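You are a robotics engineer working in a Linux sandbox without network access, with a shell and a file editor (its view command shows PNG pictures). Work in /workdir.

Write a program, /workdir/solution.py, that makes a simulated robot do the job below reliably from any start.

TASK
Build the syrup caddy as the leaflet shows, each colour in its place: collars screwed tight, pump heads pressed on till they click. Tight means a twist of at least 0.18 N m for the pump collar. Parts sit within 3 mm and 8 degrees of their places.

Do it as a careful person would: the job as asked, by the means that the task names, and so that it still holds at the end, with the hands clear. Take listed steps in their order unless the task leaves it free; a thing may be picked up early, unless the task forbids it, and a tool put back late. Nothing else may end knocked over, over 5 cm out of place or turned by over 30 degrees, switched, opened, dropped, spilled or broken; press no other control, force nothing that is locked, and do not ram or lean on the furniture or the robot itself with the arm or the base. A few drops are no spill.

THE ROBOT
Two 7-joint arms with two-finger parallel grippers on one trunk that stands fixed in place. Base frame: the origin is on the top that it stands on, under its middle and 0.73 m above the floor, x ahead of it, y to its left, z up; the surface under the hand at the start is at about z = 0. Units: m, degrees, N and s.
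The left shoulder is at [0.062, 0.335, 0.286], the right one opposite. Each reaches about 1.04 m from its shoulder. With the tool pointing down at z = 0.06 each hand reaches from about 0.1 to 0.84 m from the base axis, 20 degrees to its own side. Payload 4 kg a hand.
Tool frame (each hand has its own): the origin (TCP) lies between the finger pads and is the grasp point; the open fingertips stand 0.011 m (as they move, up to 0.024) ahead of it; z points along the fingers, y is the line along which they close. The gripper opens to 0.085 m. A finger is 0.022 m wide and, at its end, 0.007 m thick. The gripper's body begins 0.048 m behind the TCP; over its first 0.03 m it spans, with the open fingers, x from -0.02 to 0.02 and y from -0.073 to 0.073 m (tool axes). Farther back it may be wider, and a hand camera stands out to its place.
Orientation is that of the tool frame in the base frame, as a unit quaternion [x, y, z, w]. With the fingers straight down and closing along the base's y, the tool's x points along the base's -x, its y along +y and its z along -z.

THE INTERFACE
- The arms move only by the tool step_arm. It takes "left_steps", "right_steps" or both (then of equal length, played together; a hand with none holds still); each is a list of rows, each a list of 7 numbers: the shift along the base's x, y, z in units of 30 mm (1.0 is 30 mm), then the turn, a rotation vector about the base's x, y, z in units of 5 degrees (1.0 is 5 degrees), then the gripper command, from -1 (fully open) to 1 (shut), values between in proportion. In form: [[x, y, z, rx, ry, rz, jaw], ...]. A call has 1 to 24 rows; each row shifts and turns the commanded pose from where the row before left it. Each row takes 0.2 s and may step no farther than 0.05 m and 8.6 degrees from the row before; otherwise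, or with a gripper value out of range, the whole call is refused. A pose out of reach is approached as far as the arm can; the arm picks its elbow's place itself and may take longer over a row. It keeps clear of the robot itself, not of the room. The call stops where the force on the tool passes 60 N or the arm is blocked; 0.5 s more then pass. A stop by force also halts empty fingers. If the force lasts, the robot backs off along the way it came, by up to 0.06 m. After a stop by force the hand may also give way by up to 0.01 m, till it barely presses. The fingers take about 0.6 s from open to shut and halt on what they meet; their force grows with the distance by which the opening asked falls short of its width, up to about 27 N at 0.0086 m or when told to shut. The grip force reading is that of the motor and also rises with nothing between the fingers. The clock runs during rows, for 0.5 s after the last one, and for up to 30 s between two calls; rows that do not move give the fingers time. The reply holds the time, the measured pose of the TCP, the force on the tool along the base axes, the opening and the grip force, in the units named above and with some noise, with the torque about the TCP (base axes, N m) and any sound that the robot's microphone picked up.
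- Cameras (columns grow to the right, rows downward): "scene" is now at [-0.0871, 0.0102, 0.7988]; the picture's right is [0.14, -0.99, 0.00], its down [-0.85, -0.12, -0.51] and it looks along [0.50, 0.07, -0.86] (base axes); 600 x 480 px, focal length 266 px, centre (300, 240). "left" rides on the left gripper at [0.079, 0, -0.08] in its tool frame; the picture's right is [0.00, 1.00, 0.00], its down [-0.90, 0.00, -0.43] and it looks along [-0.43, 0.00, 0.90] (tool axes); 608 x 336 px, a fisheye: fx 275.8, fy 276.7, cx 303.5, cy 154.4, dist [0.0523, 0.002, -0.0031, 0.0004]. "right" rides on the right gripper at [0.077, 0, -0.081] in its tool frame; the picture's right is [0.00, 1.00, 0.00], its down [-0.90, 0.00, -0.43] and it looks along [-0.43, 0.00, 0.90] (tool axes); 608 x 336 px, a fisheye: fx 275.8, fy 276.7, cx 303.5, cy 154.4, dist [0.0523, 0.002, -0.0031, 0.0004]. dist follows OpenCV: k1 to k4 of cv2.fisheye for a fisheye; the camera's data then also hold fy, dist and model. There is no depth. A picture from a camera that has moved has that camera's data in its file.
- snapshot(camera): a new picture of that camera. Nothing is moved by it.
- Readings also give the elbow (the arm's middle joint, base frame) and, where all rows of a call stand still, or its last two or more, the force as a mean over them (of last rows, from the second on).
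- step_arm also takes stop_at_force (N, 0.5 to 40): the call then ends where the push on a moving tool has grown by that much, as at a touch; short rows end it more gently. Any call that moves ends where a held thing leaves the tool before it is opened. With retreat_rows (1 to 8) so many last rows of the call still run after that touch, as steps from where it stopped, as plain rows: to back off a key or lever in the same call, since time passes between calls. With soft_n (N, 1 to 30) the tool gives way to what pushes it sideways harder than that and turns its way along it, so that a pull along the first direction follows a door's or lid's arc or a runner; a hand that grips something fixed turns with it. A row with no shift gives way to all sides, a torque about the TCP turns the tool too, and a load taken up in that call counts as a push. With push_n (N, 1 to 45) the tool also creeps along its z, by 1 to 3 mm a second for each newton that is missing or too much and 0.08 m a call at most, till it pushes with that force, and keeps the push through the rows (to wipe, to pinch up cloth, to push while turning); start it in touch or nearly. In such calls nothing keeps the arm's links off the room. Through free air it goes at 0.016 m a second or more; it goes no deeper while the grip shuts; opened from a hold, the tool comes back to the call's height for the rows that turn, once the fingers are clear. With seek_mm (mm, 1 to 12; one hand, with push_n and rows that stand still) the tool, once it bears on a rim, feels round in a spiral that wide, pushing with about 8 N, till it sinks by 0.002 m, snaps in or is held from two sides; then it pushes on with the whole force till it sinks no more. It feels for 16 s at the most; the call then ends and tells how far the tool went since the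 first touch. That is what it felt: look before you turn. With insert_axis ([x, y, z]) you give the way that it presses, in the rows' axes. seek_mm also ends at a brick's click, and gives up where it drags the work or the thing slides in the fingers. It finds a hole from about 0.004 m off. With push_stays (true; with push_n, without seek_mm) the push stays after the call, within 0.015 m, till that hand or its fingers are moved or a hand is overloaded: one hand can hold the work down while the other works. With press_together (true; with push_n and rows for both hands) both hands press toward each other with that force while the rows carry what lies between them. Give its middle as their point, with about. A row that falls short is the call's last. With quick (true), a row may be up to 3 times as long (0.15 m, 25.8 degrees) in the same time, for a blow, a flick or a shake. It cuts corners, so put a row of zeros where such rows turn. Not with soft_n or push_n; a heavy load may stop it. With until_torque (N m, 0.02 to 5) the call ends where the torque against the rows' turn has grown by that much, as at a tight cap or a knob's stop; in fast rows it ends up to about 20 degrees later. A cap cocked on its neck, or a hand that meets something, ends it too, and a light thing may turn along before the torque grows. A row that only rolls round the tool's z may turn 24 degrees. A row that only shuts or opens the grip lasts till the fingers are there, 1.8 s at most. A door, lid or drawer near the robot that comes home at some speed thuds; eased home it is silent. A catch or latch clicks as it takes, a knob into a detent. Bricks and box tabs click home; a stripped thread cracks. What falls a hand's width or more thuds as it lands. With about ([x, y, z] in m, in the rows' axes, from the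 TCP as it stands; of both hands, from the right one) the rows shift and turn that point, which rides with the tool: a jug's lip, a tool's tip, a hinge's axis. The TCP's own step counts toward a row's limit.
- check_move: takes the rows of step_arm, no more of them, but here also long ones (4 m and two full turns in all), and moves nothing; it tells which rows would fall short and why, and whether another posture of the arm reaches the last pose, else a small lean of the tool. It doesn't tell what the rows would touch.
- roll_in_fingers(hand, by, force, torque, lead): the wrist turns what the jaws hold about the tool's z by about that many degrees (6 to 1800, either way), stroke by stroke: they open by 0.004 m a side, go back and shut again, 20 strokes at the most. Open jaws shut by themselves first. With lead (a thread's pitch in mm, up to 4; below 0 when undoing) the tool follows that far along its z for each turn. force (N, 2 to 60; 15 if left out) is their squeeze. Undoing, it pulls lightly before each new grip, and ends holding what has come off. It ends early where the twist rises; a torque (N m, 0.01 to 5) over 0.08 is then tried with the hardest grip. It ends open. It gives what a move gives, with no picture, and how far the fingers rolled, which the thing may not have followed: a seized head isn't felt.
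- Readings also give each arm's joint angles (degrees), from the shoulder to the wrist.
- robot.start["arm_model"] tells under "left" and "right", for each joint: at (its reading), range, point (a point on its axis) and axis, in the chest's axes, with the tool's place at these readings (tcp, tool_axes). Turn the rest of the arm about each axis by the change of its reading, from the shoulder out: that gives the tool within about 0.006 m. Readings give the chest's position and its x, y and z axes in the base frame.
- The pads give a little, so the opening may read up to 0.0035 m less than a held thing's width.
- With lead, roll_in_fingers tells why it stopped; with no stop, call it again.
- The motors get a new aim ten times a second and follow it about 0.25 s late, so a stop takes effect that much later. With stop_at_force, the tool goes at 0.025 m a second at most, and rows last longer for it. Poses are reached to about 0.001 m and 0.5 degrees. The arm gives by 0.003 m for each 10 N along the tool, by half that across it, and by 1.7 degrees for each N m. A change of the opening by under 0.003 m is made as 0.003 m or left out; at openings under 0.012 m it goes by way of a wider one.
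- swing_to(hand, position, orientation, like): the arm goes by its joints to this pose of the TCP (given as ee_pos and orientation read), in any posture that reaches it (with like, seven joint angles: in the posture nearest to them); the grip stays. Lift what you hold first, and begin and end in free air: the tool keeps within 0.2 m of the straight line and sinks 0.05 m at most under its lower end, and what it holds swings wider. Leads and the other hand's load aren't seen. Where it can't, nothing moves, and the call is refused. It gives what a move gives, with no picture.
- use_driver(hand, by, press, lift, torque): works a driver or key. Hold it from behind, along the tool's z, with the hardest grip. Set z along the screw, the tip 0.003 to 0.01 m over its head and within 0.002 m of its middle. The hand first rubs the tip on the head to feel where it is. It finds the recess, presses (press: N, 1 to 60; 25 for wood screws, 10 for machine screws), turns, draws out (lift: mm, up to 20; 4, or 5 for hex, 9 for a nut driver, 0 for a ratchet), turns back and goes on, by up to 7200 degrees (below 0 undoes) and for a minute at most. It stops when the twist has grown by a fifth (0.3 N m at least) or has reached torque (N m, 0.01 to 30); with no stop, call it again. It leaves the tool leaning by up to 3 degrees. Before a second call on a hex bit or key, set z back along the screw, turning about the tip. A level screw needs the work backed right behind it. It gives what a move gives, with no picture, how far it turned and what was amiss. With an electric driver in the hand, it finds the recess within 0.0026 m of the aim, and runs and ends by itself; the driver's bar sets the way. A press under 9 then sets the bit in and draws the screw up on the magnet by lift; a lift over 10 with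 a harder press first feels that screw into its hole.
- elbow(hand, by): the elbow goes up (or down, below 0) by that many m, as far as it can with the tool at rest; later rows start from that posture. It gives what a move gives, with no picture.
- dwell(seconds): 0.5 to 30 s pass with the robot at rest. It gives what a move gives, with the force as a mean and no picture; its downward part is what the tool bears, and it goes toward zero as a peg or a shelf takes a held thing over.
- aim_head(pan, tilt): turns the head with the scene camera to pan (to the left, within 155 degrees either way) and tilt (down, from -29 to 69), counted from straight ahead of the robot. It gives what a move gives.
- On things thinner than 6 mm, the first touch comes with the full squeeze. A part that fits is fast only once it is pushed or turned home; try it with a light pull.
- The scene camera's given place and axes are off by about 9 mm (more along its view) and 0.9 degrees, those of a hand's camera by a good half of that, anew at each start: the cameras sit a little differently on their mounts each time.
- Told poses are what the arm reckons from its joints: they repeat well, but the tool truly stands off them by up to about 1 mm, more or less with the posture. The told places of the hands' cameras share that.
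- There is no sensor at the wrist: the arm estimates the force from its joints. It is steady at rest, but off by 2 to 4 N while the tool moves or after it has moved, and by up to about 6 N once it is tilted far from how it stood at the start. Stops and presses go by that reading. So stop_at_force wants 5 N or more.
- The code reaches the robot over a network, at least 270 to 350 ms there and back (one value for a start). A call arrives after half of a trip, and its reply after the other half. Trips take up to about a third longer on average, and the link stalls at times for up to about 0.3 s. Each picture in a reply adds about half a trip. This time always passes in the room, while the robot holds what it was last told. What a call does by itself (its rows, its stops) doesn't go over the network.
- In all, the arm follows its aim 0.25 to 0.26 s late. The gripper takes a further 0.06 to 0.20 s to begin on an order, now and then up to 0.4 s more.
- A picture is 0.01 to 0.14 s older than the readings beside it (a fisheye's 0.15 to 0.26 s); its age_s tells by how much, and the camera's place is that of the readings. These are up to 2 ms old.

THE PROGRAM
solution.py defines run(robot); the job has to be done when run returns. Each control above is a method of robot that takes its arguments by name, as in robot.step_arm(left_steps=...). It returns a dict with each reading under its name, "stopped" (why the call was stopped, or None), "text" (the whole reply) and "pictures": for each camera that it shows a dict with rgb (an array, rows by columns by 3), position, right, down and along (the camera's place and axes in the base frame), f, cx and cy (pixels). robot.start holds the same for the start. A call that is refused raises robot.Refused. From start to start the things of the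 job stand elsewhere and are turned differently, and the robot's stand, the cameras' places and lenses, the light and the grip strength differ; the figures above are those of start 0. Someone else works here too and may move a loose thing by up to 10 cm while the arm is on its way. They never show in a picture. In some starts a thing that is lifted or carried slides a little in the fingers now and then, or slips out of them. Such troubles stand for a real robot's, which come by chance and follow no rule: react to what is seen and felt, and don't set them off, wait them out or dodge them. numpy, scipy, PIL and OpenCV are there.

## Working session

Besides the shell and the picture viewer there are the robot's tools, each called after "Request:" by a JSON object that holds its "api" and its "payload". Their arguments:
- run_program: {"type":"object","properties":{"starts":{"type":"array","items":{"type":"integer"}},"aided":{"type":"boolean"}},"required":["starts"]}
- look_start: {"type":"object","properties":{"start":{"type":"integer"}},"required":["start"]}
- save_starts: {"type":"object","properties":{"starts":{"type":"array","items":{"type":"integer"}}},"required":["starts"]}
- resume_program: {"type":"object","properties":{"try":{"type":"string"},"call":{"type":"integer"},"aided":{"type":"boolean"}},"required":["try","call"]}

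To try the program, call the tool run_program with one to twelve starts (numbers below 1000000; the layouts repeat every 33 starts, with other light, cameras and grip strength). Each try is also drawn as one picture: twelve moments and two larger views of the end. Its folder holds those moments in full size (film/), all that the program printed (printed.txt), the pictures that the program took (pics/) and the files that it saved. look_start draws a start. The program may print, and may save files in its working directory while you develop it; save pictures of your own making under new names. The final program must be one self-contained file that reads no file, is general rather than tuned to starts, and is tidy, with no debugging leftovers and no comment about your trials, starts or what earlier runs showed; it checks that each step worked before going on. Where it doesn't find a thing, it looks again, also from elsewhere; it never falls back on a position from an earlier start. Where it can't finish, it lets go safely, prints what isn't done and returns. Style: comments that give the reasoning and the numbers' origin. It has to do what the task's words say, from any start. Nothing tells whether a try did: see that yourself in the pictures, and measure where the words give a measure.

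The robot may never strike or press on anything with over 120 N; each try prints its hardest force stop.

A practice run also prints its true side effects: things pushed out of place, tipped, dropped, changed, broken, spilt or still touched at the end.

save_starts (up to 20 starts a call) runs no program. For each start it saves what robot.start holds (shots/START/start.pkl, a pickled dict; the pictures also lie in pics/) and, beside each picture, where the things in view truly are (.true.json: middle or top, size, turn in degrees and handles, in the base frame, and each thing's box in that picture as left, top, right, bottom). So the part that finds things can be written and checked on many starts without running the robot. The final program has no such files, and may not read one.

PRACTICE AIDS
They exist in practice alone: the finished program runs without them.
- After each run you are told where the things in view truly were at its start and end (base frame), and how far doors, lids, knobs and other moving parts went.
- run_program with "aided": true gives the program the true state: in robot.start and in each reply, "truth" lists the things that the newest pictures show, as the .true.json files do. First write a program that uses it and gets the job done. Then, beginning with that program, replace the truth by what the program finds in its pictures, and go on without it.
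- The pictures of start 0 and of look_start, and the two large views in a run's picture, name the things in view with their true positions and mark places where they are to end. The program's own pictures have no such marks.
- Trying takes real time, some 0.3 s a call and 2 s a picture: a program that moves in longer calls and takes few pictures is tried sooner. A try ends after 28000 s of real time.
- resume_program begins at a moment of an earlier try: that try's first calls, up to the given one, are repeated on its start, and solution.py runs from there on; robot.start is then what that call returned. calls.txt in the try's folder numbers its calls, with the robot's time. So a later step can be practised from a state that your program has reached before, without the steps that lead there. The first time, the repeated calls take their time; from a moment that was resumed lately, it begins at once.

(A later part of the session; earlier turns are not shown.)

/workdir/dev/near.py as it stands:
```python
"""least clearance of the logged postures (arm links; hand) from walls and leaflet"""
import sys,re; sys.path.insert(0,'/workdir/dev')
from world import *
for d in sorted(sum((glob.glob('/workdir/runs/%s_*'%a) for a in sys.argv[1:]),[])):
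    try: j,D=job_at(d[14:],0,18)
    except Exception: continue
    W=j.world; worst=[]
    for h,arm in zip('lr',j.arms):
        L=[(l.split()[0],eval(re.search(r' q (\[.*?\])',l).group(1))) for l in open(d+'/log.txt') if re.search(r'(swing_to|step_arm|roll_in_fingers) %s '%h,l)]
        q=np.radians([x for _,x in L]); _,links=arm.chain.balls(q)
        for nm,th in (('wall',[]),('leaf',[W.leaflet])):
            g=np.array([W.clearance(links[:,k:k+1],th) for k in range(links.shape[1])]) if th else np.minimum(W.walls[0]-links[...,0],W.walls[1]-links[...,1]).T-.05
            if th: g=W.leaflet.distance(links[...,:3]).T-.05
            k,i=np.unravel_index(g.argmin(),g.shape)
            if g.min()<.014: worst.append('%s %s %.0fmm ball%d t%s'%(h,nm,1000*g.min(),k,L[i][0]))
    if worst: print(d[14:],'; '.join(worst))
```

Request:
{"api": "run_program", "payload": {"starts": [144,145,146,147,148,149,150,151,152,153,154,169], "aided": true}}

```text
start 144: the program ran to its end; ended at 1456 s after 483 calls; force stops 0; side effects: none; picture: runs/020_start144/film.png
truly, at the start (base frame, m): syrup caddy middle [0.395, -0.012, 0.023], turned -88.0 degrees; lime pump bottle middle [0.198, 0.342, 0.053], turned -57.0 degrees; syrup pump middle [0.304, -0.215, 0.078], turned -90.0 degrees; lime name plate middle [0.39, -0.334, 0.027], turned -90.0 degrees; mango pump bottle middle [0.484, 0.323, 0.062], turned -36.0 degrees; syrup pump middle [0.39, -0.215, 0.078], turned -90.0 degrees; mango name plate middle [0.476, -0.334, 0.027], turned -90.0 degrees; ginger pump bottle middle [0.417, 0.206, 0.062], turned 0.0 degrees; syrup pump middle [0.476, -0.215, 0.078], turned -90.0 degrees; ginger name plate middle [0.304, -0.334, 0.027], turned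 -90.0 degrees; pump collar middle [0.202, 0.148, 0.011], turned 124.0 degrees; pump head middle [0.343, -0.408, 0.012], turned 47.0 degrees; pump collar middle [0.501, 0.181, 0.017], turned 138.0 degrees; pump head middle [0.196, -0.321, 0.012], turned -15.0 degrees; pump collar middle [0.615, 0.345, 0.011], turned -117.0 degrees; pump head middle [0.389, -0.272, 0.021], turned -90.0 degrees
truly, at the end (base frame, m): syrup caddy middle [0.395, -0.012, 0.023], turned -88.0 degrees; lime pump bottle middle [0.409, 0.077, 0.066], turned -89.0 degrees; syrup pump middle [0.415, -0.099, 0.092], turned -88.0 degrees; lime name plate middle [0.353, 0.075, 0.031], turned 92.0 degrees; mango pump bottle middle [0.411, -0.012, 0.066], turned 2.0 degrees; syrup pump middle [0.408, 0.077, 0.092], turned -90.0 degrees; mango name plate middle [0.355, -0.013, 0.031], turned 91.0 degrees; ginger pump bottle middle [0.415, -0.099, 0.066], turned 2.0 degrees; ginger name plate middle [0.358, -0.101, 0.031], turned 91.0 degrees; pump collar middle [0.415, -0.099, 0.116], turned 108.0 degrees; pump head middle [0.395, 0.076, 0.162], turned -87.0 degrees; pump collar middle [0.411, -0.012, 0.116], turned 94.0 degrees; pump head middle [0.398, -0.012, 0.162], turned -89.0 degrees; pump collar middle [0.409, 0.077, 0.116], turned 159.0 degrees; pump head middle [0.402, -0.1, 0.162], turned -88.0 degrees
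The caddy is built.

start 145: the program ran to its end; ended at 1620 s after 530 calls; force stops 0; side effects: none; picture: runs/020_start145/film.png
truly, at the start (base frame, m): syrup caddy middle [0.373, -0.044, 0.023], turned -89.0 degrees; lime pump bottle middle [0.554, 0.211, 0.053], turned 96.0 degrees; syrup pump middle [0.312, -0.255, 0.078], turned -92.0 degrees; lime name plate middle [0.395, -0.377, 0.027], turned -92.0 degrees; mango pump bottle middle [0.467, 0.39, 0.053], turned -90.0 degrees; syrup pump middle [0.398, -0.258, 0.078], turned -92.0 degrees; mango name plate middle [0.481, -0.379, 0.027], turned -92.0 degrees; ginger pump bottle middle [0.592, 0.285, 0.026], turned -105.0 degrees; syrup pump middle [0.484, -0.26, 0.078], turned -92.0 degrees; ginger name plate middle [0.309, -0.374, 0.027], turned -92.0 degrees; pump collar middle [0.249, -0.006, 0.011], turned 58.0 degrees; pump head middle [0.188, -0.371, 0.012], turned -109.0 degrees; pump collar middle [0.373, 0.405, 0.011], turned -99.0 degrees; pump head middle [0.44, -0.409, 0.021], turned -29.0 degrees; pump collar middle [0.491, 0.059, 0.011], turned 125.0 degrees; pump head middle [0.396, -0.315, 0.021], turned -92.0 degrees
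truly, at the end (base frame, m): syrup caddy middle [0.373, -0.044, 0.023], turned -89.0 degrees; lime pump bottle middle [0.388, 0.044, 0.066], turned 1.0 degrees; syrup pump middle [0.392, -0.131, 0.092], turned -59.0 degrees; lime name plate middle [0.331, 0.043, 0.031], turned 91.0 degrees; mango pump bottle middle [0.39, -0.044, 0.066], turned -89.0 degrees; syrup pump middle [0.388, 0.043, 0.092], turned -18.0 degrees; mango name plate middle [0.333, -0.044, 0.031], turned 91.0 degrees; ginger pump bottle middle [0.392, -0.131, 0.066], turned -89.0 degrees; syrup pump middle [0.389, -0.044, 0.092], turned -90.0 degrees; ginger name plate middle [0.335, -0.132, 0.031], turned 91.0 degrees; pump collar middle [0.392, -0.131, 0.116], turned -4.0 degrees; pump head middle [0.375, 0.043, 0.162], turned -89.0 degrees; pump collar middle [0.39, -0.044, 0.116], turned -148.0 degrees; pump head middle [0.376, -0.044, 0.162], turned -90.0 degrees; pump collar middle [0.388, 0.044, 0.116], turned -156.0 degrees; pump head middle [0.379, -0.131, 0.162], turned -89.0 degrees
Trying again: no way was found to get the ginger bottle to its place.
The caddy is built.

start 146: the program ran to its end; ended at 497 s after 166 calls; force stops 0; side effects: none; picture: runs/020_start146/film.png
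truly, at the start (base frame, m): syrup caddy middle [0.374, -0.012, 0.023], turned -92.0 degrees; lime pump bottle middle [0.259, 0.44, 0.053], turned 149.0 degrees; syrup pump middle [0.304, -0.215, 0.078], turned -90.0 degrees; lime name plate middle [0.39, -0.334, 0.027], turned -90.0 degrees; mango pump bottle middle [0.159, 0.35, 0.053], turned -75.0 degrees; syrup pump middle [0.39, -0.215, 0.078], turned -90.0 degrees; mango name plate middle [0.476, -0.334, 0.027], turned -90.0 degrees; ginger pump bottle middle [0.441, 0.354, 0.062], turned 94.0 degrees; syrup pump middle [0.476, -0.215, 0.078], turned -90.0 degrees; ginger name plate middle [0.304, -0.334, 0.027], turned -90.0 degrees; pump collar middle [0.256, -0.108, 0.011], turned 23.0 degrees; pump head middle [0.598, -0.25, 0.012], turned 148.0 degrees; pump collar middle [0.301, 0.349, 0.02], turned 116.0 degrees; pump head middle [0.458, -0.423, 0.012], turned -91.0 degrees; pump collar middle [0.386, 0.172, 0.015], turned -54.0 degrees; pump head middle [0.389, -0.272, 0.021], turned -90.0 degrees
truly, at the end (base frame, m): syrup caddy middle [0.374, -0.012, 0.023], turned -92.0 degrees; lime pump bottle middle [0.393, 0.075, 0.066], turned 88.0 degrees; syrup pump middle [0.304, -0.215, 0.078], turned -90.0 degrees; lime name plate middle [0.39, -0.334, 0.027], turned -90.0 degrees; mango pump bottle middle [0.127, 0.433, 0.053], turned -86.0 degrees; syrup pump middle [0.39, -0.215, 0.078], turned -90.0 degrees; mango name plate middle [0.476, -0.334, 0.027], turned -90.0 degrees; ginger pump bottle middle [0.387, -0.101, 0.066], turned 88.0 degrees; syrup pump middle [0.476, -0.215, 0.078], turned -90.0 degrees; ginger name plate middle [0.304, -0.334, 0.027], turned -90.0 degrees; pump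 collar middle [0.256, -0.108, 0.011], turned 23.0 degrees; pump head middle [0.598, -0.25, 0.012], turned 148.0 degrees; pump collar middle [0.301, 0.349, 0.02], turned 116.0 degrees; pump head middle [0.458, -0.423, 0.012], turned -91.0 degrees; pump collar middle [0.386, 0.172, 0.015], turned -54.0 degrees; pump head middle [0.389, -0.272, 0.021], turned -90.0 degrees
Trying again: no way was found to get the mango bottle to its place.
Trying again: no way was found to get the mango bottle to its place.
Trying again: no way was found to get the mango bottle to its place.
Trying again: no way was found to get the mango bottle to its place.
Trying again: no way was found to get the mango bottle to its place.
Trying again: no way was found to get the mango bottle to its place.
Trying again: no way was found to get the mango bottle to its place.
Trying again: no way was found to get the mango bottle to its place.
Trying again: no way was found to get the mango bottle to its place.
Trying again: no way was found to get the mango bottle to its place.
Stopped: the mango bottle couldn't be built in. Not done: mango bottle, white pump, white pump, white pump, black collar, black collar, black collar

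start 147: the program ran to its end; ended at 1500 s after 486 calls; force stops 0; side effects: none; picture: runs/020_start147/film.png
truly, at the start (base frame, m): syrup caddy middle [0.331, -0.04, 0.023], turned -87.0 degrees; lime pump bottle middle [0.381, 0.25, 0.062], turned 93.0 degrees; syrup pump middle [0.254, -0.265, 0.078], turned -90.0 degrees; lime name plate middle [0.34, -0.384, 0.027], turned -90.0 degrees; mango pump bottle middle [0.463, 0.38, 0.026], turned -116.0 degrees; syrup pump middle [0.34, -0.265, 0.078], turned -90.0 degrees; mango name plate middle [0.426, -0.384, 0.027], turned -90.0 degrees; ginger pump bottle middle [0.24, 0.384, 0.053], turned -143.0 degrees; syrup pump middle [0.426, -0.265, 0.078], turned -90.0 degrees; ginger name plate middle [0.254, -0.384, 0.027], turned -90.0 degrees; pump collar middle [0.153, 0.165, 0.011], turned 148.0 degrees; pump head middle [0.44, -0.159, 0.012], turned -13.0 degrees; pump collar middle [0.44, -0.091, 0.011], turned -72.0 degrees; pump head middle [0.587, -0.406, 0.012], turned 144.0 degrees; pump collar middle [0.432, 0.091, 0.011], turned -174.0 degrees; pump head middle [0.339, -0.322, 0.021], turned -90.0 degrees
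truly, at the end (base frame, m): syrup caddy middle [0.331, -0.04, 0.023], turned -87.0 degrees; lime pump bottle middle [0.342, 0.049, 0.066], turned 93.0 degrees; syrup pump middle [0.353, -0.126, 0.092], turned -100.0 degrees; lime name plate middle [0.286, 0.046, 0.031], turned 93.0 degrees; mango pump bottle middle [0.348, -0.039, 0.066], turned 93.0 degrees; mango name plate middle [0.291, -0.042, 0.031], turned 93.0 degrees; ginger pump bottle middle [0.353, -0.127, 0.066], turned -87.0 degrees; syrup pump middle [0.342, 0.049, 0.092], turned -58.0 degrees; ginger name plate middle [0.296, -0.13, 0.031], turned 93.0 degrees; pump collar middle [0.342, 0.049, 0.116], turned 35.0 degrees; pump head middle [0.329, 0.048, 0.162], turned -85.0 degrees; pump collar middle [0.347, -0.039, 0.116], turned 10.0 degrees; pump head middle [0.335, -0.04, 0.162], turned -84.0 degrees; pump collar middle [0.353, -0.127, 0.116], turned 76.0 degrees; pump head middle [0.34, -0.127, 0.162], turned -86.0 degrees
Trying again: the fingers didn't close on the black collar as they should.
The caddy is built.

start 148: the program ran to its end; ended at 1352 s after 447 calls; force stops 0; side effects: none; picture: runs/020_start148/film.png
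truly, at the start (base frame, m): syrup caddy middle [0.403, 0.002, 0.023], turned -100.0 degrees; lime pump bottle middle [0.275, 0.312, 0.062], turned 79.0 degrees; syrup pump middle [0.282, -0.22, 0.078], turned -90.0 degrees; lime name plate middle [0.368, -0.339, 0.027], turned -90.0 degrees; mango pump bottle middle [0.328, 0.44, 0.053], turned -43.0 degrees; syrup pump middle [0.368, -0.22, 0.078], turned -90.0 degrees; mango name plate middle [0.454, -0.339, 0.027], turned -90.0 degrees; ginger pump bottle middle [0.435, 0.434, 0.053], turned -83.0 degrees; syrup pump middle [0.454, -0.22, 0.078], turned -90.0 degrees; ginger name plate middle [0.282, -0.339, 0.027], turned -90.0 degrees; pump collar middle [0.223, -0.016, 0.011], turned -32.0 degrees; pump head middle [0.557, -0.359, 0.012], turned 142.0 degrees; pump collar middle [0.458, 0.196, 0.02], turned 168.0 degrees; pump head middle [0.39, -0.417, 0.012], turned -92.0 degrees; pump collar middle [0.621, 0.274, 0.011], turned 17.0 degrees; pump head middle [0.367, -0.277, 0.021], turned -90.0 degrees
truly, at the end (base frame, m): syrup caddy middle [0.403, 0.002, 0.023], turned -100.0 degrees; lime pump bottle middle [0.435, 0.086, 0.066], turned 80.0 degrees; syrup pump middle [0.403, -0.088, 0.092], turned -104.0 degrees; lime name plate middle [0.379, 0.096, 0.031], turned 80.0 degrees; mango pump bottle middle [0.42, -0.001, 0.066], turned -100.0 degrees; syrup pump middle [0.419, -0.001, 0.092], turned -88.0 degrees; mango name plate middle [0.364, 0.009, 0.031], turned 80.0 degrees; ginger pump bottle middle [0.404, -0.088, 0.066], turned 170.0 degrees; syrup pump middle [0.435, 0.086, 0.092], turned -26.0 degrees; ginger name plate middle [0.349, -0.077, 0.031], turned 80.0 degrees; pump collar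 middle [0.404, -0.088, 0.116], turned 144.0 degrees; pump head middle [0.422, 0.088, 0.162], turned -100.0 degrees; pump collar middle [0.42, -0.001, 0.116], turned 147.0 degrees; pump head middle [0.406, 0.002, 0.162], turned -101.0 degrees; pump collar middle [0.435, 0.086, 0.116], turned 21.0 degrees; pump head middle [0.39, -0.086, 0.162], turned -100.0 degrees
Trying again: the fingers didn't close on the black collar as they should.
The caddy is built.

start 149: the program ran to its end; ended at 1512 s after 495 calls; force stops 0; side effects: none; picture: runs/020_start149/film.png
truly, at the start (base frame, m): syrup caddy middle [0.401, 0.034, 0.023], turned -90.0 degrees; lime pump bottle middle [0.613, 0.333, 0.053], turned 139.0 degrees; syrup pump middle [0.304, -0.165, 0.078], turned -90.0 degrees; lime name plate middle [0.39, -0.284, 0.027], turned -90.0 degrees; mango pump bottle middle [0.287, 0.456, 0.062], turned 110.0 degrees; syrup pump middle [0.39, -0.165, 0.078], turned -90.0 degrees; mango name plate middle [0.476, -0.284, 0.027], turned -90.0 degrees; ginger pump bottle middle [0.391, 0.442, 0.062], turned 2.0 degrees; syrup pump middle [0.476, -0.165, 0.078], turned -90.0 degrees; ginger name plate middle [0.304, -0.284, 0.027], turned -90.0 degrees; pump collar middle [0.28, 0.066, 0.011], turned -81.0 degrees; pump head middle [0.475, -0.38, 0.012], turned -125.0 degrees; pump collar middle [0.455, 0.317, 0.02], turned -119.0 degrees; pump head middle [0.577, -0.24, 0.012], turned -160.0 degrees; pump collar middle [0.169, 0.336, 0.011], turned 60.0 degrees; pump head middle [0.389, -0.222, 0.021], turned -90.0 degrees
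truly, at the end (base frame, m): syrup caddy middle [0.401, 0.034, 0.023], turned -89.0 degrees; lime pump bottle middle [0.416, 0.122, 0.066], turned 90.0 degrees; syrup pump middle [0.418, -0.054, 0.092], turned -46.0 degrees; lime name plate middle [0.36, 0.121, 0.031], turned 90.0 degrees; mango pump bottle middle [0.417, 0.034, 0.066], turned -180.0 degrees; syrup pump middle [0.417, 0.122, 0.092], turned -15.0 degrees; mango name plate middle [0.361, 0.034, 0.031], turned 90.0 degrees; ginger pump bottle middle [0.418, -0.054, 0.066], turned -89.0 degrees; syrup pump middle [0.417, 0.035, 0.092], turned -73.0 degrees; ginger name plate middle [0.361, -0.054, 0.031], turned -89.0 degrees; pump collar middle [0.418, -0.054, 0.116], turned -121.0 degrees; pump head middle [0.404, 0.122, 0.162], turned -89.0 degrees; pump collar middle [0.417, 0.034, 0.116], turned 156.0 degrees; pump head middle [0.404, 0.035, 0.162], turned -90.0 degrees; pump collar middle [0.416, 0.122, 0.116], turned 33.0 degrees; pump head middle [0.405, -0.054, 0.162], turned -91.0 degrees
Trying again: the mango bottle slipped out of the fingers.
Trying again: the mango bottle slipped out of the fingers.
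The caddy is built.

start 150: the program ran to its end; ended at 1793 s after 590 calls; force stops 0; side effects: none; picture: runs/020_start150/film.png
truly, at the start (base frame, m): syrup caddy middle [0.396, 0.029, 0.023], turned -88.0 degrees; lime pump bottle middle [0.53, 0.427, 0.053], turned -122.0 degrees; syrup pump middle [0.266, -0.231, 0.078], turned -82.0 degrees; lime name plate middle [0.368, -0.337, 0.027], turned -82.0 degrees; mango pump bottle middle [0.552, 0.31, 0.053], turned 179.0 degrees; syrup pump middle [0.351, -0.219, 0.078], turned -82.0 degrees; mango name plate middle [0.453, -0.324, 0.027], turned -82.0 degrees; ginger pump bottle middle [0.433, 0.266, 0.062], turned 19.0 degrees; syrup pump middle [0.436, -0.206, 0.078], turned -82.0 degrees; ginger name plate middle [0.283, -0.349, 0.027], turned -82.0 degrees; pump collar middle [0.256, 0.06, 0.011], turned 116.0 degrees; pump head middle [0.482, -0.278, 0.021], turned 2.0 degrees; pump collar middle [0.389, 0.413, 0.016], turned -117.0 degrees; pump head middle [0.621, -0.265, 0.012], turned 73.0 degrees; pump collar middle [0.44, 0.347, 0.02], turned -72.0 degrees; pump head middle [0.358, -0.275, 0.021], turned -82.0 degrees
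truly, at the end (base frame, m): syrup caddy middle [0.396, 0.029, 0.023], turned -88.0 degrees; lime pump bottle middle [0.41, 0.117, 0.066], turned -88.0 degrees; syrup pump middle [0.415, -0.059, 0.092], turned -51.0 degrees; lime name plate middle [0.353, 0.116, 0.031], turned 92.0 degrees; mango pump bottle middle [0.412, 0.029, 0.066], turned 92.0 degrees; syrup pump middle [0.413, 0.03, 0.092], turned -26.0 degrees; mango name plate middle [0.356, 0.028, 0.031], turned 91.0 degrees; ginger pump bottle middle [0.415, -0.059, 0.066], turned -178.0 degrees; syrup pump middle [0.41, 0.118, 0.092], turned -50.0 degrees; ginger name plate middle [0.358, -0.06, 0.031], turned 92.0 degrees; pump collar middle [0.412, 0.029, 0.116], turned 86.0 degrees; pump head middle [0.397, 0.118, 0.162], turned -88.0 degrees; pump collar middle [0.41, 0.117, 0.116], turned 89.0 degrees; pump head middle [0.4, 0.029, 0.162], turned -86.0 degrees; pump collar middle [0.415, -0.059, 0.116], turned -102.0 degrees; pump head middle [0.402, -0.06, 0.162], turned -86.0 degrees
Trying again: the ginger bottle slipped out of the fingers.
Trying again: the black collar slipped out of the fingers.
Trying again: no way was found to get the black collar to its place.
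Trying again: no way was found to get the black collar to its place.
Trying again: the ginger head slipped out of the fingers.
Trying again: swing_to was refused: it found no way there; nothing moved.
The caddy is built.

start 151: the program ran to its end; ended at 1399 s after 457 calls; force stops 0; side effects: none; picture: runs/020_start151/film.png
truly, at the start (base frame, m): syrup caddy middle [0.38, 0.0, 0.023], turned -90.0 degrees; lime pump bottle middle [0.183, 0.32, 0.053], turned -98.0 degrees; syrup pump middle [0.304, -0.215, 0.078], turned -90.0 degrees; lime name plate middle [0.39, -0.334, 0.027], turned -90.0 degrees; mango pump bottle middle [0.44, 0.324, 0.062], turned -113.0 degrees; syrup pump middle [0.39, -0.215, 0.078], turned -90.0 degrees; mango name plate middle [0.476, -0.334, 0.027], turned -90.0 degrees; ginger pump bottle middle [0.361, 0.224, 0.062], turned -54.0 degrees; syrup pump middle [0.476, -0.215, 0.078], turned -90.0 degrees; ginger name plate middle [0.304, -0.334, 0.027], turned -90.0 degrees; pump collar middle [0.182, -0.027, 0.011], turned 40.0 degrees; pump head middle [0.485, -0.098, 0.012], turned -66.0 degrees; pump collar middle [0.298, 0.439, 0.011], turned 122.0 degrees; pump head middle [0.2, -0.197, 0.012], turned -98.0 degrees; pump collar middle [0.485, 0.19, 0.02], turned -91.0 degrees; pump head middle [0.389, -0.272, 0.021], turned -90.0 degrees
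truly, at the end (base frame, m): syrup caddy middle [0.38, 0.0, 0.023], turned -90.0 degrees; lime pump bottle middle [0.396, 0.087, 0.066], turned -90.0 degrees; lime name plate middle [0.339, 0.088, 0.031], turned 90.0 degrees; mango pump bottle middle [0.396, -0.001, 0.066], turned -90.0 degrees; syrup pump middle [0.397, -0.001, 0.092], turned -76.0 degrees; mango name plate middle [0.34, 0.0, 0.031], turned 89.0 degrees; ginger pump bottle middle [0.397, -0.088, 0.066], turned -90.0 degrees; syrup pump middle [0.396, 0.087, 0.092], turned -77.0 degrees; ginger name plate middle [0.34, -0.088, 0.031], turned 90.0 degrees; pump collar middle [0.397, -0.088, 0.116], turned 62.0 degrees; pump head middle [0.383, 0.088, 0.162], turned -91.0 degrees; pump collar middle [0.396, 0.087, 0.116], turned 121.0 degrees; pump head middle [0.384, -0.001, 0.162], turned -90.0 degrees; pump collar middle [0.396, -0.001, 0.116], turned -87.0 degrees; pump head middle [0.383, -0.088, 0.162], turned -90.0 degrees
Trying again: the ginger head slipped out of the fingers.
The caddy is built.

start 152: the program ran to its end; ended at 1434 s after 472 calls; force stops 0; side effects: none; picture: runs/020_start152/film.png
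truly, at the start (base frame, m): syrup caddy middle [0.392, 0.04, 0.023], turned -89.0 degrees; lime pump bottle middle [0.659, 0.328, 0.053], turned 133.0 degrees; syrup pump middle [0.3, -0.161, 0.078], turned -91.0 degrees; lime name plate middle [0.384, -0.281, 0.027], turned -91.0 degrees; mango pump bottle middle [0.188, 0.389, 0.053], turned -100.0 degrees; syrup pump middle [0.386, -0.162, 0.078], turned -91.0 degrees; mango name plate middle [0.47, -0.283, 0.027], turned -91.0 degrees; ginger pump bottle middle [0.595, 0.452, 0.053], turned 51.0 degrees; syrup pump middle [0.472, -0.164, 0.078], turned -91.0 degrees; ginger name plate middle [0.298, -0.28, 0.027], turned -91.0 degrees; pump collar middle [0.273, 0.116, 0.011], turned 107.0 degrees; pump head middle [0.497, -0.07, 0.012], turned 82.0 degrees; pump collar middle [0.46, 0.27, 0.02], turned 19.0 degrees; pump head middle [0.579, -0.249, 0.012], turned 20.0 degrees; pump collar middle [0.503, 0.192, 0.011], turned 60.0 degrees; pump head middle [0.384, -0.219, 0.021], turned -91.0 degrees
truly, at the end (base frame, m): syrup caddy middle [0.392, 0.04, 0.023], turned -89.0 degrees; lime pump bottle middle [0.408, 0.128, 0.066], turned 91.0 degrees; lime name plate middle [0.35, 0.127, 0.031], turned 91.0 degrees; mango pump bottle middle [0.409, 0.04, 0.066], turned 91.0 degrees; syrup pump middle [0.408, 0.041, 0.092], turned -90.0 degrees; mango name plate middle [0.353, 0.04, 0.031], turned 91.0 degrees; ginger pump bottle middle [0.41, -0.048, 0.066], turned 1.0 degrees; syrup pump middle [0.408, 0.128, 0.092], turned -44.0 degrees; ginger name plate middle [0.354, -0.048, 0.031], turned -89.0 degrees; pump collar middle [0.41, -0.048, 0.116], turned 107.0 degrees; pump head middle [0.395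, 0.128, 0.162], turned -89.0 degrees; pump collar middle [0.409, 0.04, 0.116], turned -103.0 degrees; pump head middle [0.395, 0.041, 0.162], turned -89.0 degrees; pump collar middle [0.408, 0.128, 0.116], turned -71.0 degrees; pump head middle [0.397, -0.048, 0.162], turned -89.0 degrees
Trying again: the mango plate slipped out of the fingers.
The caddy is built.

start 153: the program ran to its end; ended at 1277 s after 418 calls; force stops 0; side effects: none; picture: runs/020_start153/film.png
truly, at the start (base frame, m): syrup caddy middle [0.37, 0.019, 0.023], turned -90.0 degrees; lime pump bottle middle [0.477, 0.267, 0.062], turned 63.0 degrees; syrup pump middle [0.304, -0.215, 0.078], turned -90.0 degrees; lime name plate middle [0.39, -0.334, 0.027], turned -90.0 degrees; mango pump bottle middle [0.302, 0.307, 0.062], turned -103.0 degrees; syrup pump middle [0.39, -0.215, 0.078], turned -90.0 degrees; mango name plate middle [0.476, -0.334, 0.027], turned -90.0 degrees; ginger pump bottle middle [0.416, 0.43, 0.053], turned -120.0 degrees; syrup pump middle [0.476, -0.215, 0.078], turned -90.0 degrees; ginger name plate middle [0.304, -0.334, 0.027], turned -90.0 degrees; pump collar middle [0.188, 0.093, 0.011], turned 168.0 degrees; pump head middle [0.494, -0.103, 0.012], turned -165.0 degrees; pump collar middle [0.168, 0.297, 0.011], turned 156.0 degrees; pump head middle [0.223, -0.158, 0.012], turned -87.0 degrees; pump collar middle [0.48, 0.1, 0.011], turned -90.0 degrees; pump head middle [0.389, -0.272, 0.021], turned -90.0 degrees
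truly, at the end (base frame, m): syrup caddy middle [0.37, 0.019, 0.023], turned -90.0 degrees; lime pump bottle middle [0.387, 0.107, 0.066], turned 0.0 degrees; syrup pump middle [0.387, -0.069, 0.092], turned -52.0 degrees; lime name plate middle [0.331, 0.107, 0.031], turned 89.0 degrees; mango pump bottle middle [0.387, 0.018, 0.066], turned -90.0 degrees; syrup pump middle [0.387, 0.019, 0.092], turned -35.0 degrees; mango name plate middle [0.331, 0.019, 0.031], turned 90.0 degrees; ginger pump bottle middle [0.387, -0.069, 0.066], turned 180.0 degrees; syrup pump middle [0.387, 0.107, 0.092], turned -60.0 degrees; ginger name plate middle [0.33, -0.069, 0.031], turned 90.0 degrees; pump collar middle [0.387, -0.069, 0.116], turned 153.0 degrees; pump head middle [0.374, 0.107, 0.162], turned -89.0 degrees; pump collar middle [0.387, 0.107, 0.116], turned -67.0 degrees; pump head middle [0.374, 0.019, 0.162], turned -89.0 degrees; pump collar middle [0.387, 0.018, 0.116], turned -112.0 degrees; pump head middle [0.374, -0.069, 0.162], turned -90.0 degrees
The caddy is built.

start 154: the program ran to its end; ended at 1395 s after 457 calls; force stops 0; side effects: none; picture: runs/020_start154/film.png
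truly, at the start (base frame, m): syrup caddy middle [0.392, 0.005, 0.023], turned -75.0 degrees; lime pump bottle middle [0.485, 0.248, 0.062], turned -121.0 degrees; syrup pump middle [0.304, -0.215, 0.078], turned -90.0 degrees; lime name plate middle [0.39, -0.334, 0.027], turned -90.0 degrees; mango pump bottle middle [0.653, 0.314, 0.053], turned 156.0 degrees; syrup pump middle [0.39, -0.215, 0.078], turned -90.0 degrees; mango name plate middle [0.476, -0.334, 0.027], turned -90.0 degrees; ginger pump bottle middle [0.391, 0.228, 0.062], turned 17.0 degrees; syrup pump middle [0.476, -0.215, 0.078], turned -90.0 degrees; ginger name plate middle [0.304, -0.334, 0.027], turned -90.0 degrees; pump collar middle [0.246, 0.091, 0.011], turned -165.0 degrees; pump head middle [0.212, -0.407, 0.012], turned 118.0 degrees; pump collar middle [0.183, 0.384, 0.011], turned -57.0 degrees; pump head middle [0.168, -0.175, 0.012], turned -80.0 degrees; pump collar middle [0.323, 0.421, 0.016], turned 165.0 degrees; pump head middle [0.389, -0.272, 0.021], turned -90.0 degrees
truly, at the end (base frame, m): syrup caddy middle [0.392, 0.005, 0.023], turned -75.0 degrees; lime pump bottle middle [0.385, 0.094, 0.066], turned -165.0 degrees; syrup pump middle [0.43, -0.076, 0.092], turned -59.0 degrees; lime name plate middle [0.33, 0.08, 0.031], turned 104.0 degrees; mango pump bottle middle [0.408, 0.009, 0.066], turned -165.0 degrees; syrup pump middle [0.408, 0.009, 0.092], turned -41.0 degrees; mango name plate middle [0.353, -0.005, 0.031], turned 104.0 degrees; ginger pump bottle middle [0.43, -0.076, 0.066], turned 15.0 degrees; syrup pump middle [0.386, 0.094, 0.092], turned -51.0 degrees; ginger name plate middle [0.376, -0.09, 0.031], turned 105.0 degrees; pump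 collar middle [0.43, -0.076, 0.116], turned 107.0 degrees; pump head middle [0.373, 0.09, 0.162], turned -74.0 degrees; pump collar middle [0.408, 0.009, 0.116], turned -77.0 degrees; pump head middle [0.396, 0.005, 0.162], turned -74.0 degrees; pump collar middle [0.385, 0.094, 0.116], turned 140.0 degrees; pump head middle [0.417, -0.079, 0.162], turned -74.0 degrees
The caddy is built.

start 169: the program ran to its end; ended at 1774 s after 566 calls; force stops 0; side effects: none; picture: runs/020_start169/film.png
truly, at the start (base frame, m): syrup caddy middle [0.352, -0.049, 0.023], turned -86.0 degrees; lime pump bottle middle [0.411, 0.202, 0.062], turned -157.0 degrees; syrup pump middle [0.258, -0.255, 0.078], turned -92.0 degrees; lime name plate middle [0.341, -0.377, 0.027], turned -92.0 degrees; mango pump bottle middle [0.386, 0.386, 0.053], turned -62.0 degrees; syrup pump middle [0.344, -0.258, 0.078], turned -92.0 degrees; mango name plate middle [0.427, -0.379, 0.027], turned -92.0 degrees; ginger pump bottle middle [0.178, 0.321, 0.059], turned -50.0 degrees; syrup pump middle [0.43, -0.26, 0.078], turned -92.0 degrees; ginger name plate middle [0.255, -0.374, 0.027], turned -92.0 degrees; pump collar middle [0.235, -0.021, 0.011], turned 1.0 degrees; pump head middle [0.172, -0.44, 0.012], turned -140.0 degrees; pump collar middle [0.222, 0.4, 0.011], turned 73.0 degrees; pump head middle [0.319, -0.465, 0.012], turned 176.0 degrees; pump collar middle [0.51, 0.289, 0.011], turned 128.0 degrees; pump head middle [0.342, -0.315, 0.021], turned -92.0 degrees
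truly, at the end (base frame, m): syrup caddy middle [0.35, -0.05, 0.023], turned -85.0 degrees; lime pump bottle middle [0.359, 0.039, 0.066], turned -176.0 degrees; lime name plate middle [0.303, 0.034, 0.031], turned 95.0 degrees; mango pump bottle middle [0.366, -0.048, 0.066], turned -85.0 degrees; syrup pump middle [0.367, -0.048, 0.092], turned -58.0 degrees; mango name plate middle [0.31, -0.053, 0.031], turned 95.0 degrees; ginger pump bottle middle [0.373, -0.137, 0.066], turned 95.0 degrees; syrup pump middle [0.359, 0.039, 0.092], turned -12.0 degrees; ginger name plate middle [0.317, -0.141, 0.031], turned 95.0 degrees; pump collar middle [0.373, -0.137, 0.116], turned 1.0 degrees; pump head middle [0.346, 0.038, 0.162], turned -85.0 degrees; pump collar middle [0.366, -0.048, 0.116], turned 65.0 degrees; pump head middle [0.354, -0.049, 0.162], turned -86.0 degrees; pump collar middle [0.359, 0.039, 0.116], turned 46.0 degrees; pump head middle [0.359, -0.138, 0.162], turned -85.0 degrees
Trying again: the white pump slipped out of the fingers.
Trying again: no way was found to get the white pump to its place.
Trying again: no way was found to get the white pump to its place.
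Trying again: the fingers didn't close on the ginger head as they should.
Trying again: the ginger head slipped out of the fingers.
The caddy is built.
```

```bash
cd /workdir; grep -l blocked runs/020*/log.txt; OMP_NUM_THREADS=1 python3 dev/near.py 020 2>&1 | tail -20; cat src/p6_plan.py
```

```text
# ---------------------------------------------------------------------------------- choosing grasps

BACK = 0.05     # the hand comes in and leaves along its fingers over this distance
GAP = 0.014     # it opens this much wider than the part

STEEPEST = {'bottle': 32, 'pump': 90, 'collar': 47, 'head': 20, 'plate': 61}  # most lean of the hand that builds it in

# Where the pads can hold each kind: height on its axis (mm), width there (mm), turns about the axis, leans away
# from the axis, how far the fingertips reach past that place (mm), and a cost for being less firm. Where a
# frame follows, its z stands in for the axis: a head that is hemmed in can be had by its spout or by its ends.
# A fallen plate is only 4 mm high, so the fingertips are planned to stop short of it and to feel their way on.
SQUARE, ROUND, ANY_LEAN = range(0, 360, 90), range(0, 360, 15), range(0, 181, 15)
GRIPS = {
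    'bottle': [(74, 54, SQUARE, (0, 10, 20, 30, 45), 23, 0.0), (74, 54, SQUARE, (0, 10, 20, 30, 45), 10, 1.0),
               (56, 54, SQUARE, (40, 50, 60, 75, 90), 14, 0.2), (28, 50, SQUARE, (75, 90, 105, 120, 135, 180), 14, 0.4),
               (97, 27.5, ROUND, (0, 10, 20, 30), 5, 1.5)],
    'pump': [(114, 12, ROUND, (0, 15, 30), 10, 0.0), (116, 12, ROUND, (45, 60, 75), 5, 0.2), (82, 20, ROUND, (90, 110, 130), 6, 0.4)],
    'collar': [(12, 36, ROUND, (0, 15, 30), 8, 0.0), (11, 36, ROUND, (0, 20, 35, 45, 60, 90, 120, 140, 160, 180), 2, 0.6)],
    'head': [(17, 28, ROUND, (0, 15, 30), 11, 0.0), (17, 28, ROUND, (0, 20, 35, 50, 70, 90, 110, 130), 4, 0.8),
             (6, 21.5, ROUND, (180, 160), 4, 0.3), (0, 21.5, ROUND, (90, 105, 120, 140), 6, 0.5),
             (0, 5.5, (0, 180), ANY_LEAN, 2, 2.0, shift(0.028, 0, 0.017) @ turn('x', 90)),
             (17, 7, (0, 180), ANY_LEAN, 3, 3.0, shift(0.028)),
             (0, 23, (0, 180), ANY_LEAN, 4, 2.0, shift(z=0.0115) @ turn('x', 90))],
    'plate': [(26, 46, (90, 270), (0, 20, 25, 30, 35, 42, 50, 60), 8, 0.0), (28, 4, (0, 180), (0, 30), 10, 0.5),
              (10, 46, (90, 270), (90,), -1, 1.2), (18, 46, (90, 270), (90,), -1, 1.0),
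              (18, 46, (90, 270), (70, 110), -5, 2.0), (18, 46, (90, 270), (50, 130), -9, 2.5),
              (10, 46, (90, 270), (140, 160, 180), 8, 1.0),
              *[(0, 36, (90, 270), leans, bite, cost, shift(z=0.018) @ turn('y', 90))
                for leans, bite, cost in (((90,), -1, 1.5), ((70, 110), -5, 2.5), ((50, 130), -9, 3.0), ((0, 25, 155, 180), 0, 2.0))]],
}


@dataclass(eq=False)
class Grasp:
    pose: np.ndarray    # of the tool, in the part's frame
    width: float
    cost: float = 0.0
    style: tuple = ()   # grasps of one style are alike but for the part's symmetry
    feel: float = 0.0   # how far the fingertips go on from there, unless they touch


def pinches(part):
    """More rows like those of GRIPS: wherever a line along one of the part's axes leaves it squarely at both ends."""
    points, normals = skin_of(part.kind)
    for frame in (turn('z', 90), shift(), turn('x', 90)):
        way, middles = frame[:3, 1], []
        for point in points - 2 * MM * unit(normals):
            line = point + np.outer(np.arange(-70, 70, 0.25) * MM, way)
            ends = line[part.distance(line) < 0.1 * MM][[0, -1]]
            middle, width = ends.mean(0), round(norm(ends[1] - ends[0]) / MM)
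            square = part.distance(ends + np.outer((-3 * MM, 3 * MM), way)).min() > 2.8 * MM
            if square and width < 60 and all(norm(middle - other) > part.reach / 4 for other in middles):
                middles.append(middle)
                for bite, cost in ((6, 3), (2, 4)):
                    yield 0, width, (0, 180), ANY_LEAN, bite, cost + norm(middle - part.middle) / 0.02, shift(*middle) @ frame


@functools.cache
def grasps_of(kind, anyhow=False):
    """All grasps in which nothing but the pads touches the part; with `anyhow`, also those that only serve to fish it out."""
    part, grasps = Thing(kind, pose=shift()), []
    for row, (height, width, turns, leans, bite, cost, *frame) in enumerate(GRIPS[kind] + list(pinches(part) if anyhow else ())):
        shut, opened = hand_balls(width * MM), hand_balls(width * MM + GAP)
        fingertip = shut[:PAD_BALLS, 2].max() + 3 * MM
        for yaw, lean in itertools.product(turns, sorted({way * lean % 360 for lean in leans for way in (1, -1)})):
            pose = (frame[0] if frame else shift()) @ tool_pose(0, 0, height * MM, yaw, lean) @ shift(z=bite * MM - fingertip)
            gaps = [part.distance(carry(pose, balls[:, :3])) - balls[:, 3] for balls in (shut, opened)]
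            if gaps[0][:PAD_BALLS].min() > -MM and gaps[0][PAD_BALLS:].min() > 0 and gaps[1].min() > 3 * MM:
                # A spout that points aside hides behind a finger, and from 45 degrees on the finger brushes it.
                aside = np.sin(np.radians(yaw)) ** 2 * (kind == 'head')
                awkward = 0.6 * aside + 1.5 * (aside > 0.4 and height > 13)
                style = row, lean, yaw % (360 // SYMMETRY[kind])
                grasps.append(Grasp(pose, width * MM, cost + awkward, style, (6 - bite) * MM * (bite < 0)))
    return grasps


def spins(pose, count):
    return np.array([pose @ turn('z', 360 * k / count) for k in range(count)])


def ball_gap(a, b):
    return (norm(a[:, None, :3] - b[None, :, :3]) - a[:, None, 3] - b[None, :, 3]).min()


class Planner:
    """Rates the ways to take a part and to get rid of it again. Costs are about 1 for each thing that is awkward."""

    def __init__(self, world, arms):
        self.world, self.arms = world, arms
        self.failed = []    # tool poses at which something went wrong
        self.bold = False   # whether to plan without a reserve, as nothing was found with it

    def rate(self, arm, part, tools, widths, measured=False):
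        """The cost of coming to each tool pose with the part between the fingers; infinite where it can't be done.

        Plans keep 3 mm and 6 degrees in reserve, most of which may be used up once the part has been measured.
        """
        least, least_room = (0.5 * MM, 2) if measured or self.bold or arm.held is part else (3 * MM, 6)
        joints, room = arm.chain.solve(tools)
        tilt = 180 - tilt_of(tools)
        costs = np.full(len(tools), np.inf)
        obstacles = [thing for thing in self.world.things if thing is not part] + arm.other.parked
        for width in set(widths):
            rows = np.flatnonzero((widths == width) & (room > least_room) & (tilt < 80))
            gaps = np.full(len(tools), 0.05)
            shut, opened = hand_balls(width), hand_balls(width + GAP)
            below = (part.corners[:, 2].max() if part.kind in ('bottle', 'pump') else 0.03)
            stops = [(0, 0, shut), (0, 0, opened), (0.4, 0, opened), (1, 0, opened), (1, 0.4, opened), (1, 1, opened),
                     (0, 0.15, shut), (0, 0.4, shut), (0, 1, shut)]
            for back, up, balls in stops:
                if not len(rows):
                    break
                poses = tools[rows] @ shift(z=-back * BACK)
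                lift = (self.world.skyline(part) + (0.02 if back else below - 0.01) - poses[:, 2, 3]).clip(0)
                poses = moved(poses, np.outer(up * lift, UP))
                there, spare = arm.chain.solve(poses)
                room[rows] = np.where(np.abs(there - joints[rows]).max(1) < 1.4, np.minimum(room[rows], spare), -90)
                everything = np.concatenate([carry_balls(poses, balls), arm.chain.balls(there)[1]], 1)
                gaps[rows] = np.minimum(gaps[rows], self.world.clearance(everything, obstacles))
                rows = rows[(gaps[rows] > least) & (room[rows] > least_room)]
            costs[rows] = ((tilt / 35) ** 2 + 1.5 * ramp(gaps, 9 * MM, 3 * MM) ** 2 + 0.3 * ramp(gaps, 0.03, 0.0)
                           + ramp(room, 25, 5) ** 2 + 0.1 * np.abs(joints - arm.joints).max(1))[rows]
        for pose in self.failed:
            costs += 1.5 * (norm(tools[:, :3, 3] - pose[:3, 3]) < 0.02) * (np.abs(tools - pose).max((1, 2)) < 0.4)
        return costs

    def picks(self, arm, part, pose, anyhow=False):
        """For each style, the best grasp of the part at that pose, with its cost."""
        grasps, best = grasps_of(part.kind, anyhow), {}
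        costs = self.rate(arm, part, pose @ np.array([grasp.pose for grasp in grasps]), np.array([grasp.width for grasp in grasps]))
        for cost, grasp in sorted(zip(costs, grasps), key=lambda rated: rated[0]):
            if np.isfinite(cost):
                best.setdefault(grasp.style, (cost + grasp.cost, grasp))
        return list(best.values())

    def places(self, arm, part, grasps, poses):
        """For each grasp, the cost of the best of these poses for the part, and that pose."""
        tools = poses[None] @ np.array([grasp.pose for grasp in grasps]).reshape(-1, 1, 4, 4)
        widths = np.repeat([grasp.width for grasp in grasps], len(poses))
        costs = self.rate(arm, part, tools.reshape(-1, 4, 4), widths).reshape(len(grasps), len(poses))
        return [(row.min(), poses[row.argmin()]) for row in costs]

    def direct(self, arm, part, grasps):
        """For each grasp, the cost of building the part in with it and the pose that the part then takes."""
        goals = spins(self.world.caddy.pose @ part.seat, SYMMETRY[part.kind])
        steepest = STEEPEST[part.kind] + 5 * (arm.held is part)
        return [(cost if 180 - tilt_of(grasp.pose) <= steepest else np.inf, pose)
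                for grasp, (cost, pose) in zip(grasps, self.places(arm, part, grasps, goals))]

    def onward(self, part, pose):
        """The least cost of taking the part from a pose straight to its place."""
        costs = [np.inf]
        for arm in self.arms:
            picks = self.picks(arm, part, pose)
            if picks:
                ends = self.direct(arm, part, [grasp for _, grasp in picks])
                costs += [first + second for (first, _), (second, _) in zip(picks, ends)]
        return min(costs)

    def stages(self, part):
        """Where the part can wait upright for a new grasp: in an empty holder, or on a free spot in the middle."""
        if part.kind in HOLDERS:
            return [spins(foot, SYMMETRY[part.kind]) for foot in self.world.empty_holders(part)]
        return [spins(shift(*spot), 12) for spot in self.free_spots(part)]

    def free_spots(self, part):
        """A few level spots on the top that are far from everything else."""
        spots = grid(np.arange(0.15, 0.5, 0.02), np.arange(-0.3, 0.31, 0.02), [0.0]).reshape(-1, 3)
        floor = self.world.floor_at(spots[:, None] + Prism(0, 0, 100).corners)
        space = np.min([thing.distance(spots + 0.02 * UP) for thing in self.world.things if thing is not part], 0)
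        worth = np.where((np.ptp(floor, axis=1) == 0) & (space > 0.05), space.clip(None, 0.08) * 3 - norm(spots - (0.25, 0, 0)), -9)
        chosen = []
        while len(chosen) < 4 and worth.max() > -9:
            best = worth.argmax()
            chosen.append(spots[best] + floor[best, 0] * UP)
            worth[norm(spots - spots[best]) < 0.07] = -9
        return chosen

    def to_be_rid(self, arm):
        """A tool pose for leaving the held part on a free spot in any way: the one from which it falls least."""
        part, load = arm.held, arm.load()
        turned = np.array([tool_pose(0, 0, 0, yaw, pitch) for yaw in range(0, 360, 30) for pitch in range(-60, 61, 15)])
        balls, corners = carry_balls(turned, load), carry(turned @ inverse(arm.grasp), part.corners)
        heights = 4 * MM - (balls[..., 2] - balls[..., 3]).min(1)
        falls = heights + corners[..., 2].mean(1)
        tools = np.concatenate([moved(turned, spot + np.outer(heights, UP)) for spot in self.free_spots(part)] or [turned])
        costs = self.rate(arm, part, tools, np.full(len(tools), arm.width)) + np.resize(falls, len(tools)) / (5 * MM)
        if costs.min() == np.inf:
            raise Trouble(f'there is no place to leave the {part}')
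        return tools[costs.argmin()]

    def staged(self, arm, part, grasps, known):
        """For each grasp, the cost of getting the part to its place by way of a stage, and its pose on that stage."""
        best = [(np.inf, None)] * len(grasps)
        for number, poses in enumerate(self.stages(part)):
            ends = self.places(arm, part, grasps, poses)
            if min(cost for cost, _ in ends) < np.inf:
                if number not in known:
                    known[number] = self.onward(part, poses[0])
                best = [min(old, (cost + known[number] + 1.5 + 0.2 * number, pose), key=lambda end: end[0]) for old, (cost, pose) in zip(best, ends)]
        return best

    def cleared(self, arm, part, grasps):
        """For each grasp, the cost of laying the part down in the open, where more grasps reach it, and its pose there."""
        poses = []
        for spot, (up, _) in itertools.product(self.free_spots(part)[:2], RESTS[part.kind]):
            rest = resting(up) @ shift(*-part.middle)
            rest = moved(rest, -carry(rest, part.corners)[:, 2].min() * UP)
            poses += [shift(*spot) @ turn('z', yaw) @ rest for yaw in range(0, 360, 30) if norm((spot - part.centre)[:2]) > 0.03]
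        return [(cost + 15, pose) for cost, pose in self.places(arm, part, grasps, np.array(poses))] if poses else []

    def handed(self, arm, part, grasps):
        """For each grasp, the cost of passing the part to the other hand, and the grasp that it can take it with."""
        takes = [grasp for grasp in grasps_of(part.kind) if 180 - tilt_of(grasp.pose) <= STEEPEST[part.kind]]
        styles = {grasp.style: grasp for grasp in takes}
        ends = dict(zip(styles, (cost for cost, _ in self.direct(arm.other, part, list(styles.values())))))
        takes.sort(key=lambda take: take.cost + min(ends[take.style], 4))

        def sweep(grasp):
            """The fingers as they shut, and as they come in open."""
            shut, opened = (hand_balls(width)[:FINGER_BALLS] for width in (grasp.width, grasp.width + GAP))
            poses = np.array([grasp.pose @ shift(z=-back) for back in (0, 0.01, 0.025)])
            return carry_balls(grasp.pose[None], shut)[0], carry_balls(poses, opened).reshape(-1, 4)

        found = []
        for give in grasps:
            holding, leaving = sweep(give)
            best = (np.inf, None)
            for take in takes:
                cost = 4 + take.cost + min(ends[take.style], 4)
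                if cost >= best[0]:
                    break
                if angle_between(give.pose[:3, 2], take.pose[:3, 2]) > 85:
                    taking, coming = sweep(take)
                    gap = min(ball_gap(holding, np.r_[taking, coming]), ball_gap(taking, leaving))
                    if gap > MM:
                        best = min(best, (cost + ramp(gap, 4 * MM, MM), take), key=lambda end: end[0])
            found.append(best)
        return found

    def best(self, part, choices, afresh=False):
        """From (arm, cost so far, grasp) choices, the cheapest (arm, grasp, way on, its target); plain ways come first."""
        known, plans = {}, []
        ways = (('build', self.direct, 3.5), ('stage', functools.partial(self.staged, known=known), 10),
                ('pass', self.handed, 20), ('clear', self.cleared, 0))
        for way, ends_of, good_enough in ways[1:2] if afresh else ways:
            for arm in self.arms:
                own = sorted(((cost, grasp) for who, cost, grasp in choices if who is arm), key=lambda rated: rated[0])
                own = own if way == 'build' else own[:16]
                if own:
                    ends = ends_of(arm, part, [grasp for _, grasp in own])
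                    plans += [(first + second, arm, grasp, way, target) for (first, grasp), (second, target) in zip(own, ends)]
            plan = min(plans, key=lambda plan: plan[0], default=(np.inf,))
            if plan[0] < good_enough:
                break
        if not np.isfinite(plan[0]):
            raise NoWay(f'no way was found to get the {part} to its place')
        return plan[1:]

    def to_pick(self, part):
        """The arm and the grasp to take the part with. The last resort is any grasp that gets it out of where it is."""
        try:
            return self.best(part, [(arm, *rated) for arm in self.arms for rated in self.picks(arm, part, part.pose)])[:2]
        except NoWay:
            choices = [(arm, *rated) for arm in self.arms if self.bold for rated in self.picks(arm, part, part.pose, True)]
            if not choices:
                raise
            return min(choices, key=lambda choice: choice[1])[::2]

    def to_go_on(self, arm, afresh=False):
        """The way on with the held part and its target; `afresh` asks for a stage, to get a new grasp."""
        return self.best(arm.held, [(arm, 0.0, Grasp(arm.grasp, arm.width))], afresh)[2:]

    def meeting(self, giver, take):
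        """A pose for the part in the air at which both arms are at ease and far from each other and from the room."""
        # With its hand level and drawn back, the left arm reaches 0.44 m to the side; the wall has to be well beyond.
        poses = np.tile(shift(*MIDDLE) @ shift(y=min(0, self.world.walls[1] - 0.52)), (3000, 1, 1))
        poses[:, :3, :3] = Rotation.random(len(poses), random_state=0).as_matrix()
        arms, ease, postures = (giver, giver.other), 0, []
        for arm, grasp in zip(arms, (giver.grasp, take.pose)):
            (near, room), (back, spare) = (arm.chain.solve(poses @ grasp @ shift(z=-by)) for by in (0, 1.5 * BACK))
            room, outward = np.minimum(room, spare), arm.side * (poses @ grasp)[:, 1, 2]
            ease = ease + np.where(room > 8, room.clip(None, 30) / 30 - outward, -99)
            postures.append(np.stack([near, back], 1))
        for k in np.argsort(-ease)[:40]:
            balls = [arm.chain.balls(joints[k])[1] for arm, joints in zip(arms, postures)]
            clear = self.world.clearance(np.concatenate(balls), self.world.things).min()
            if ease[k] > -50 and ball_gap(balls[0][0], balls[1][0]) > 0.05 and clear > 0.03:
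                return poses[k]
        raise Trouble('the hands have no place to meet')
```

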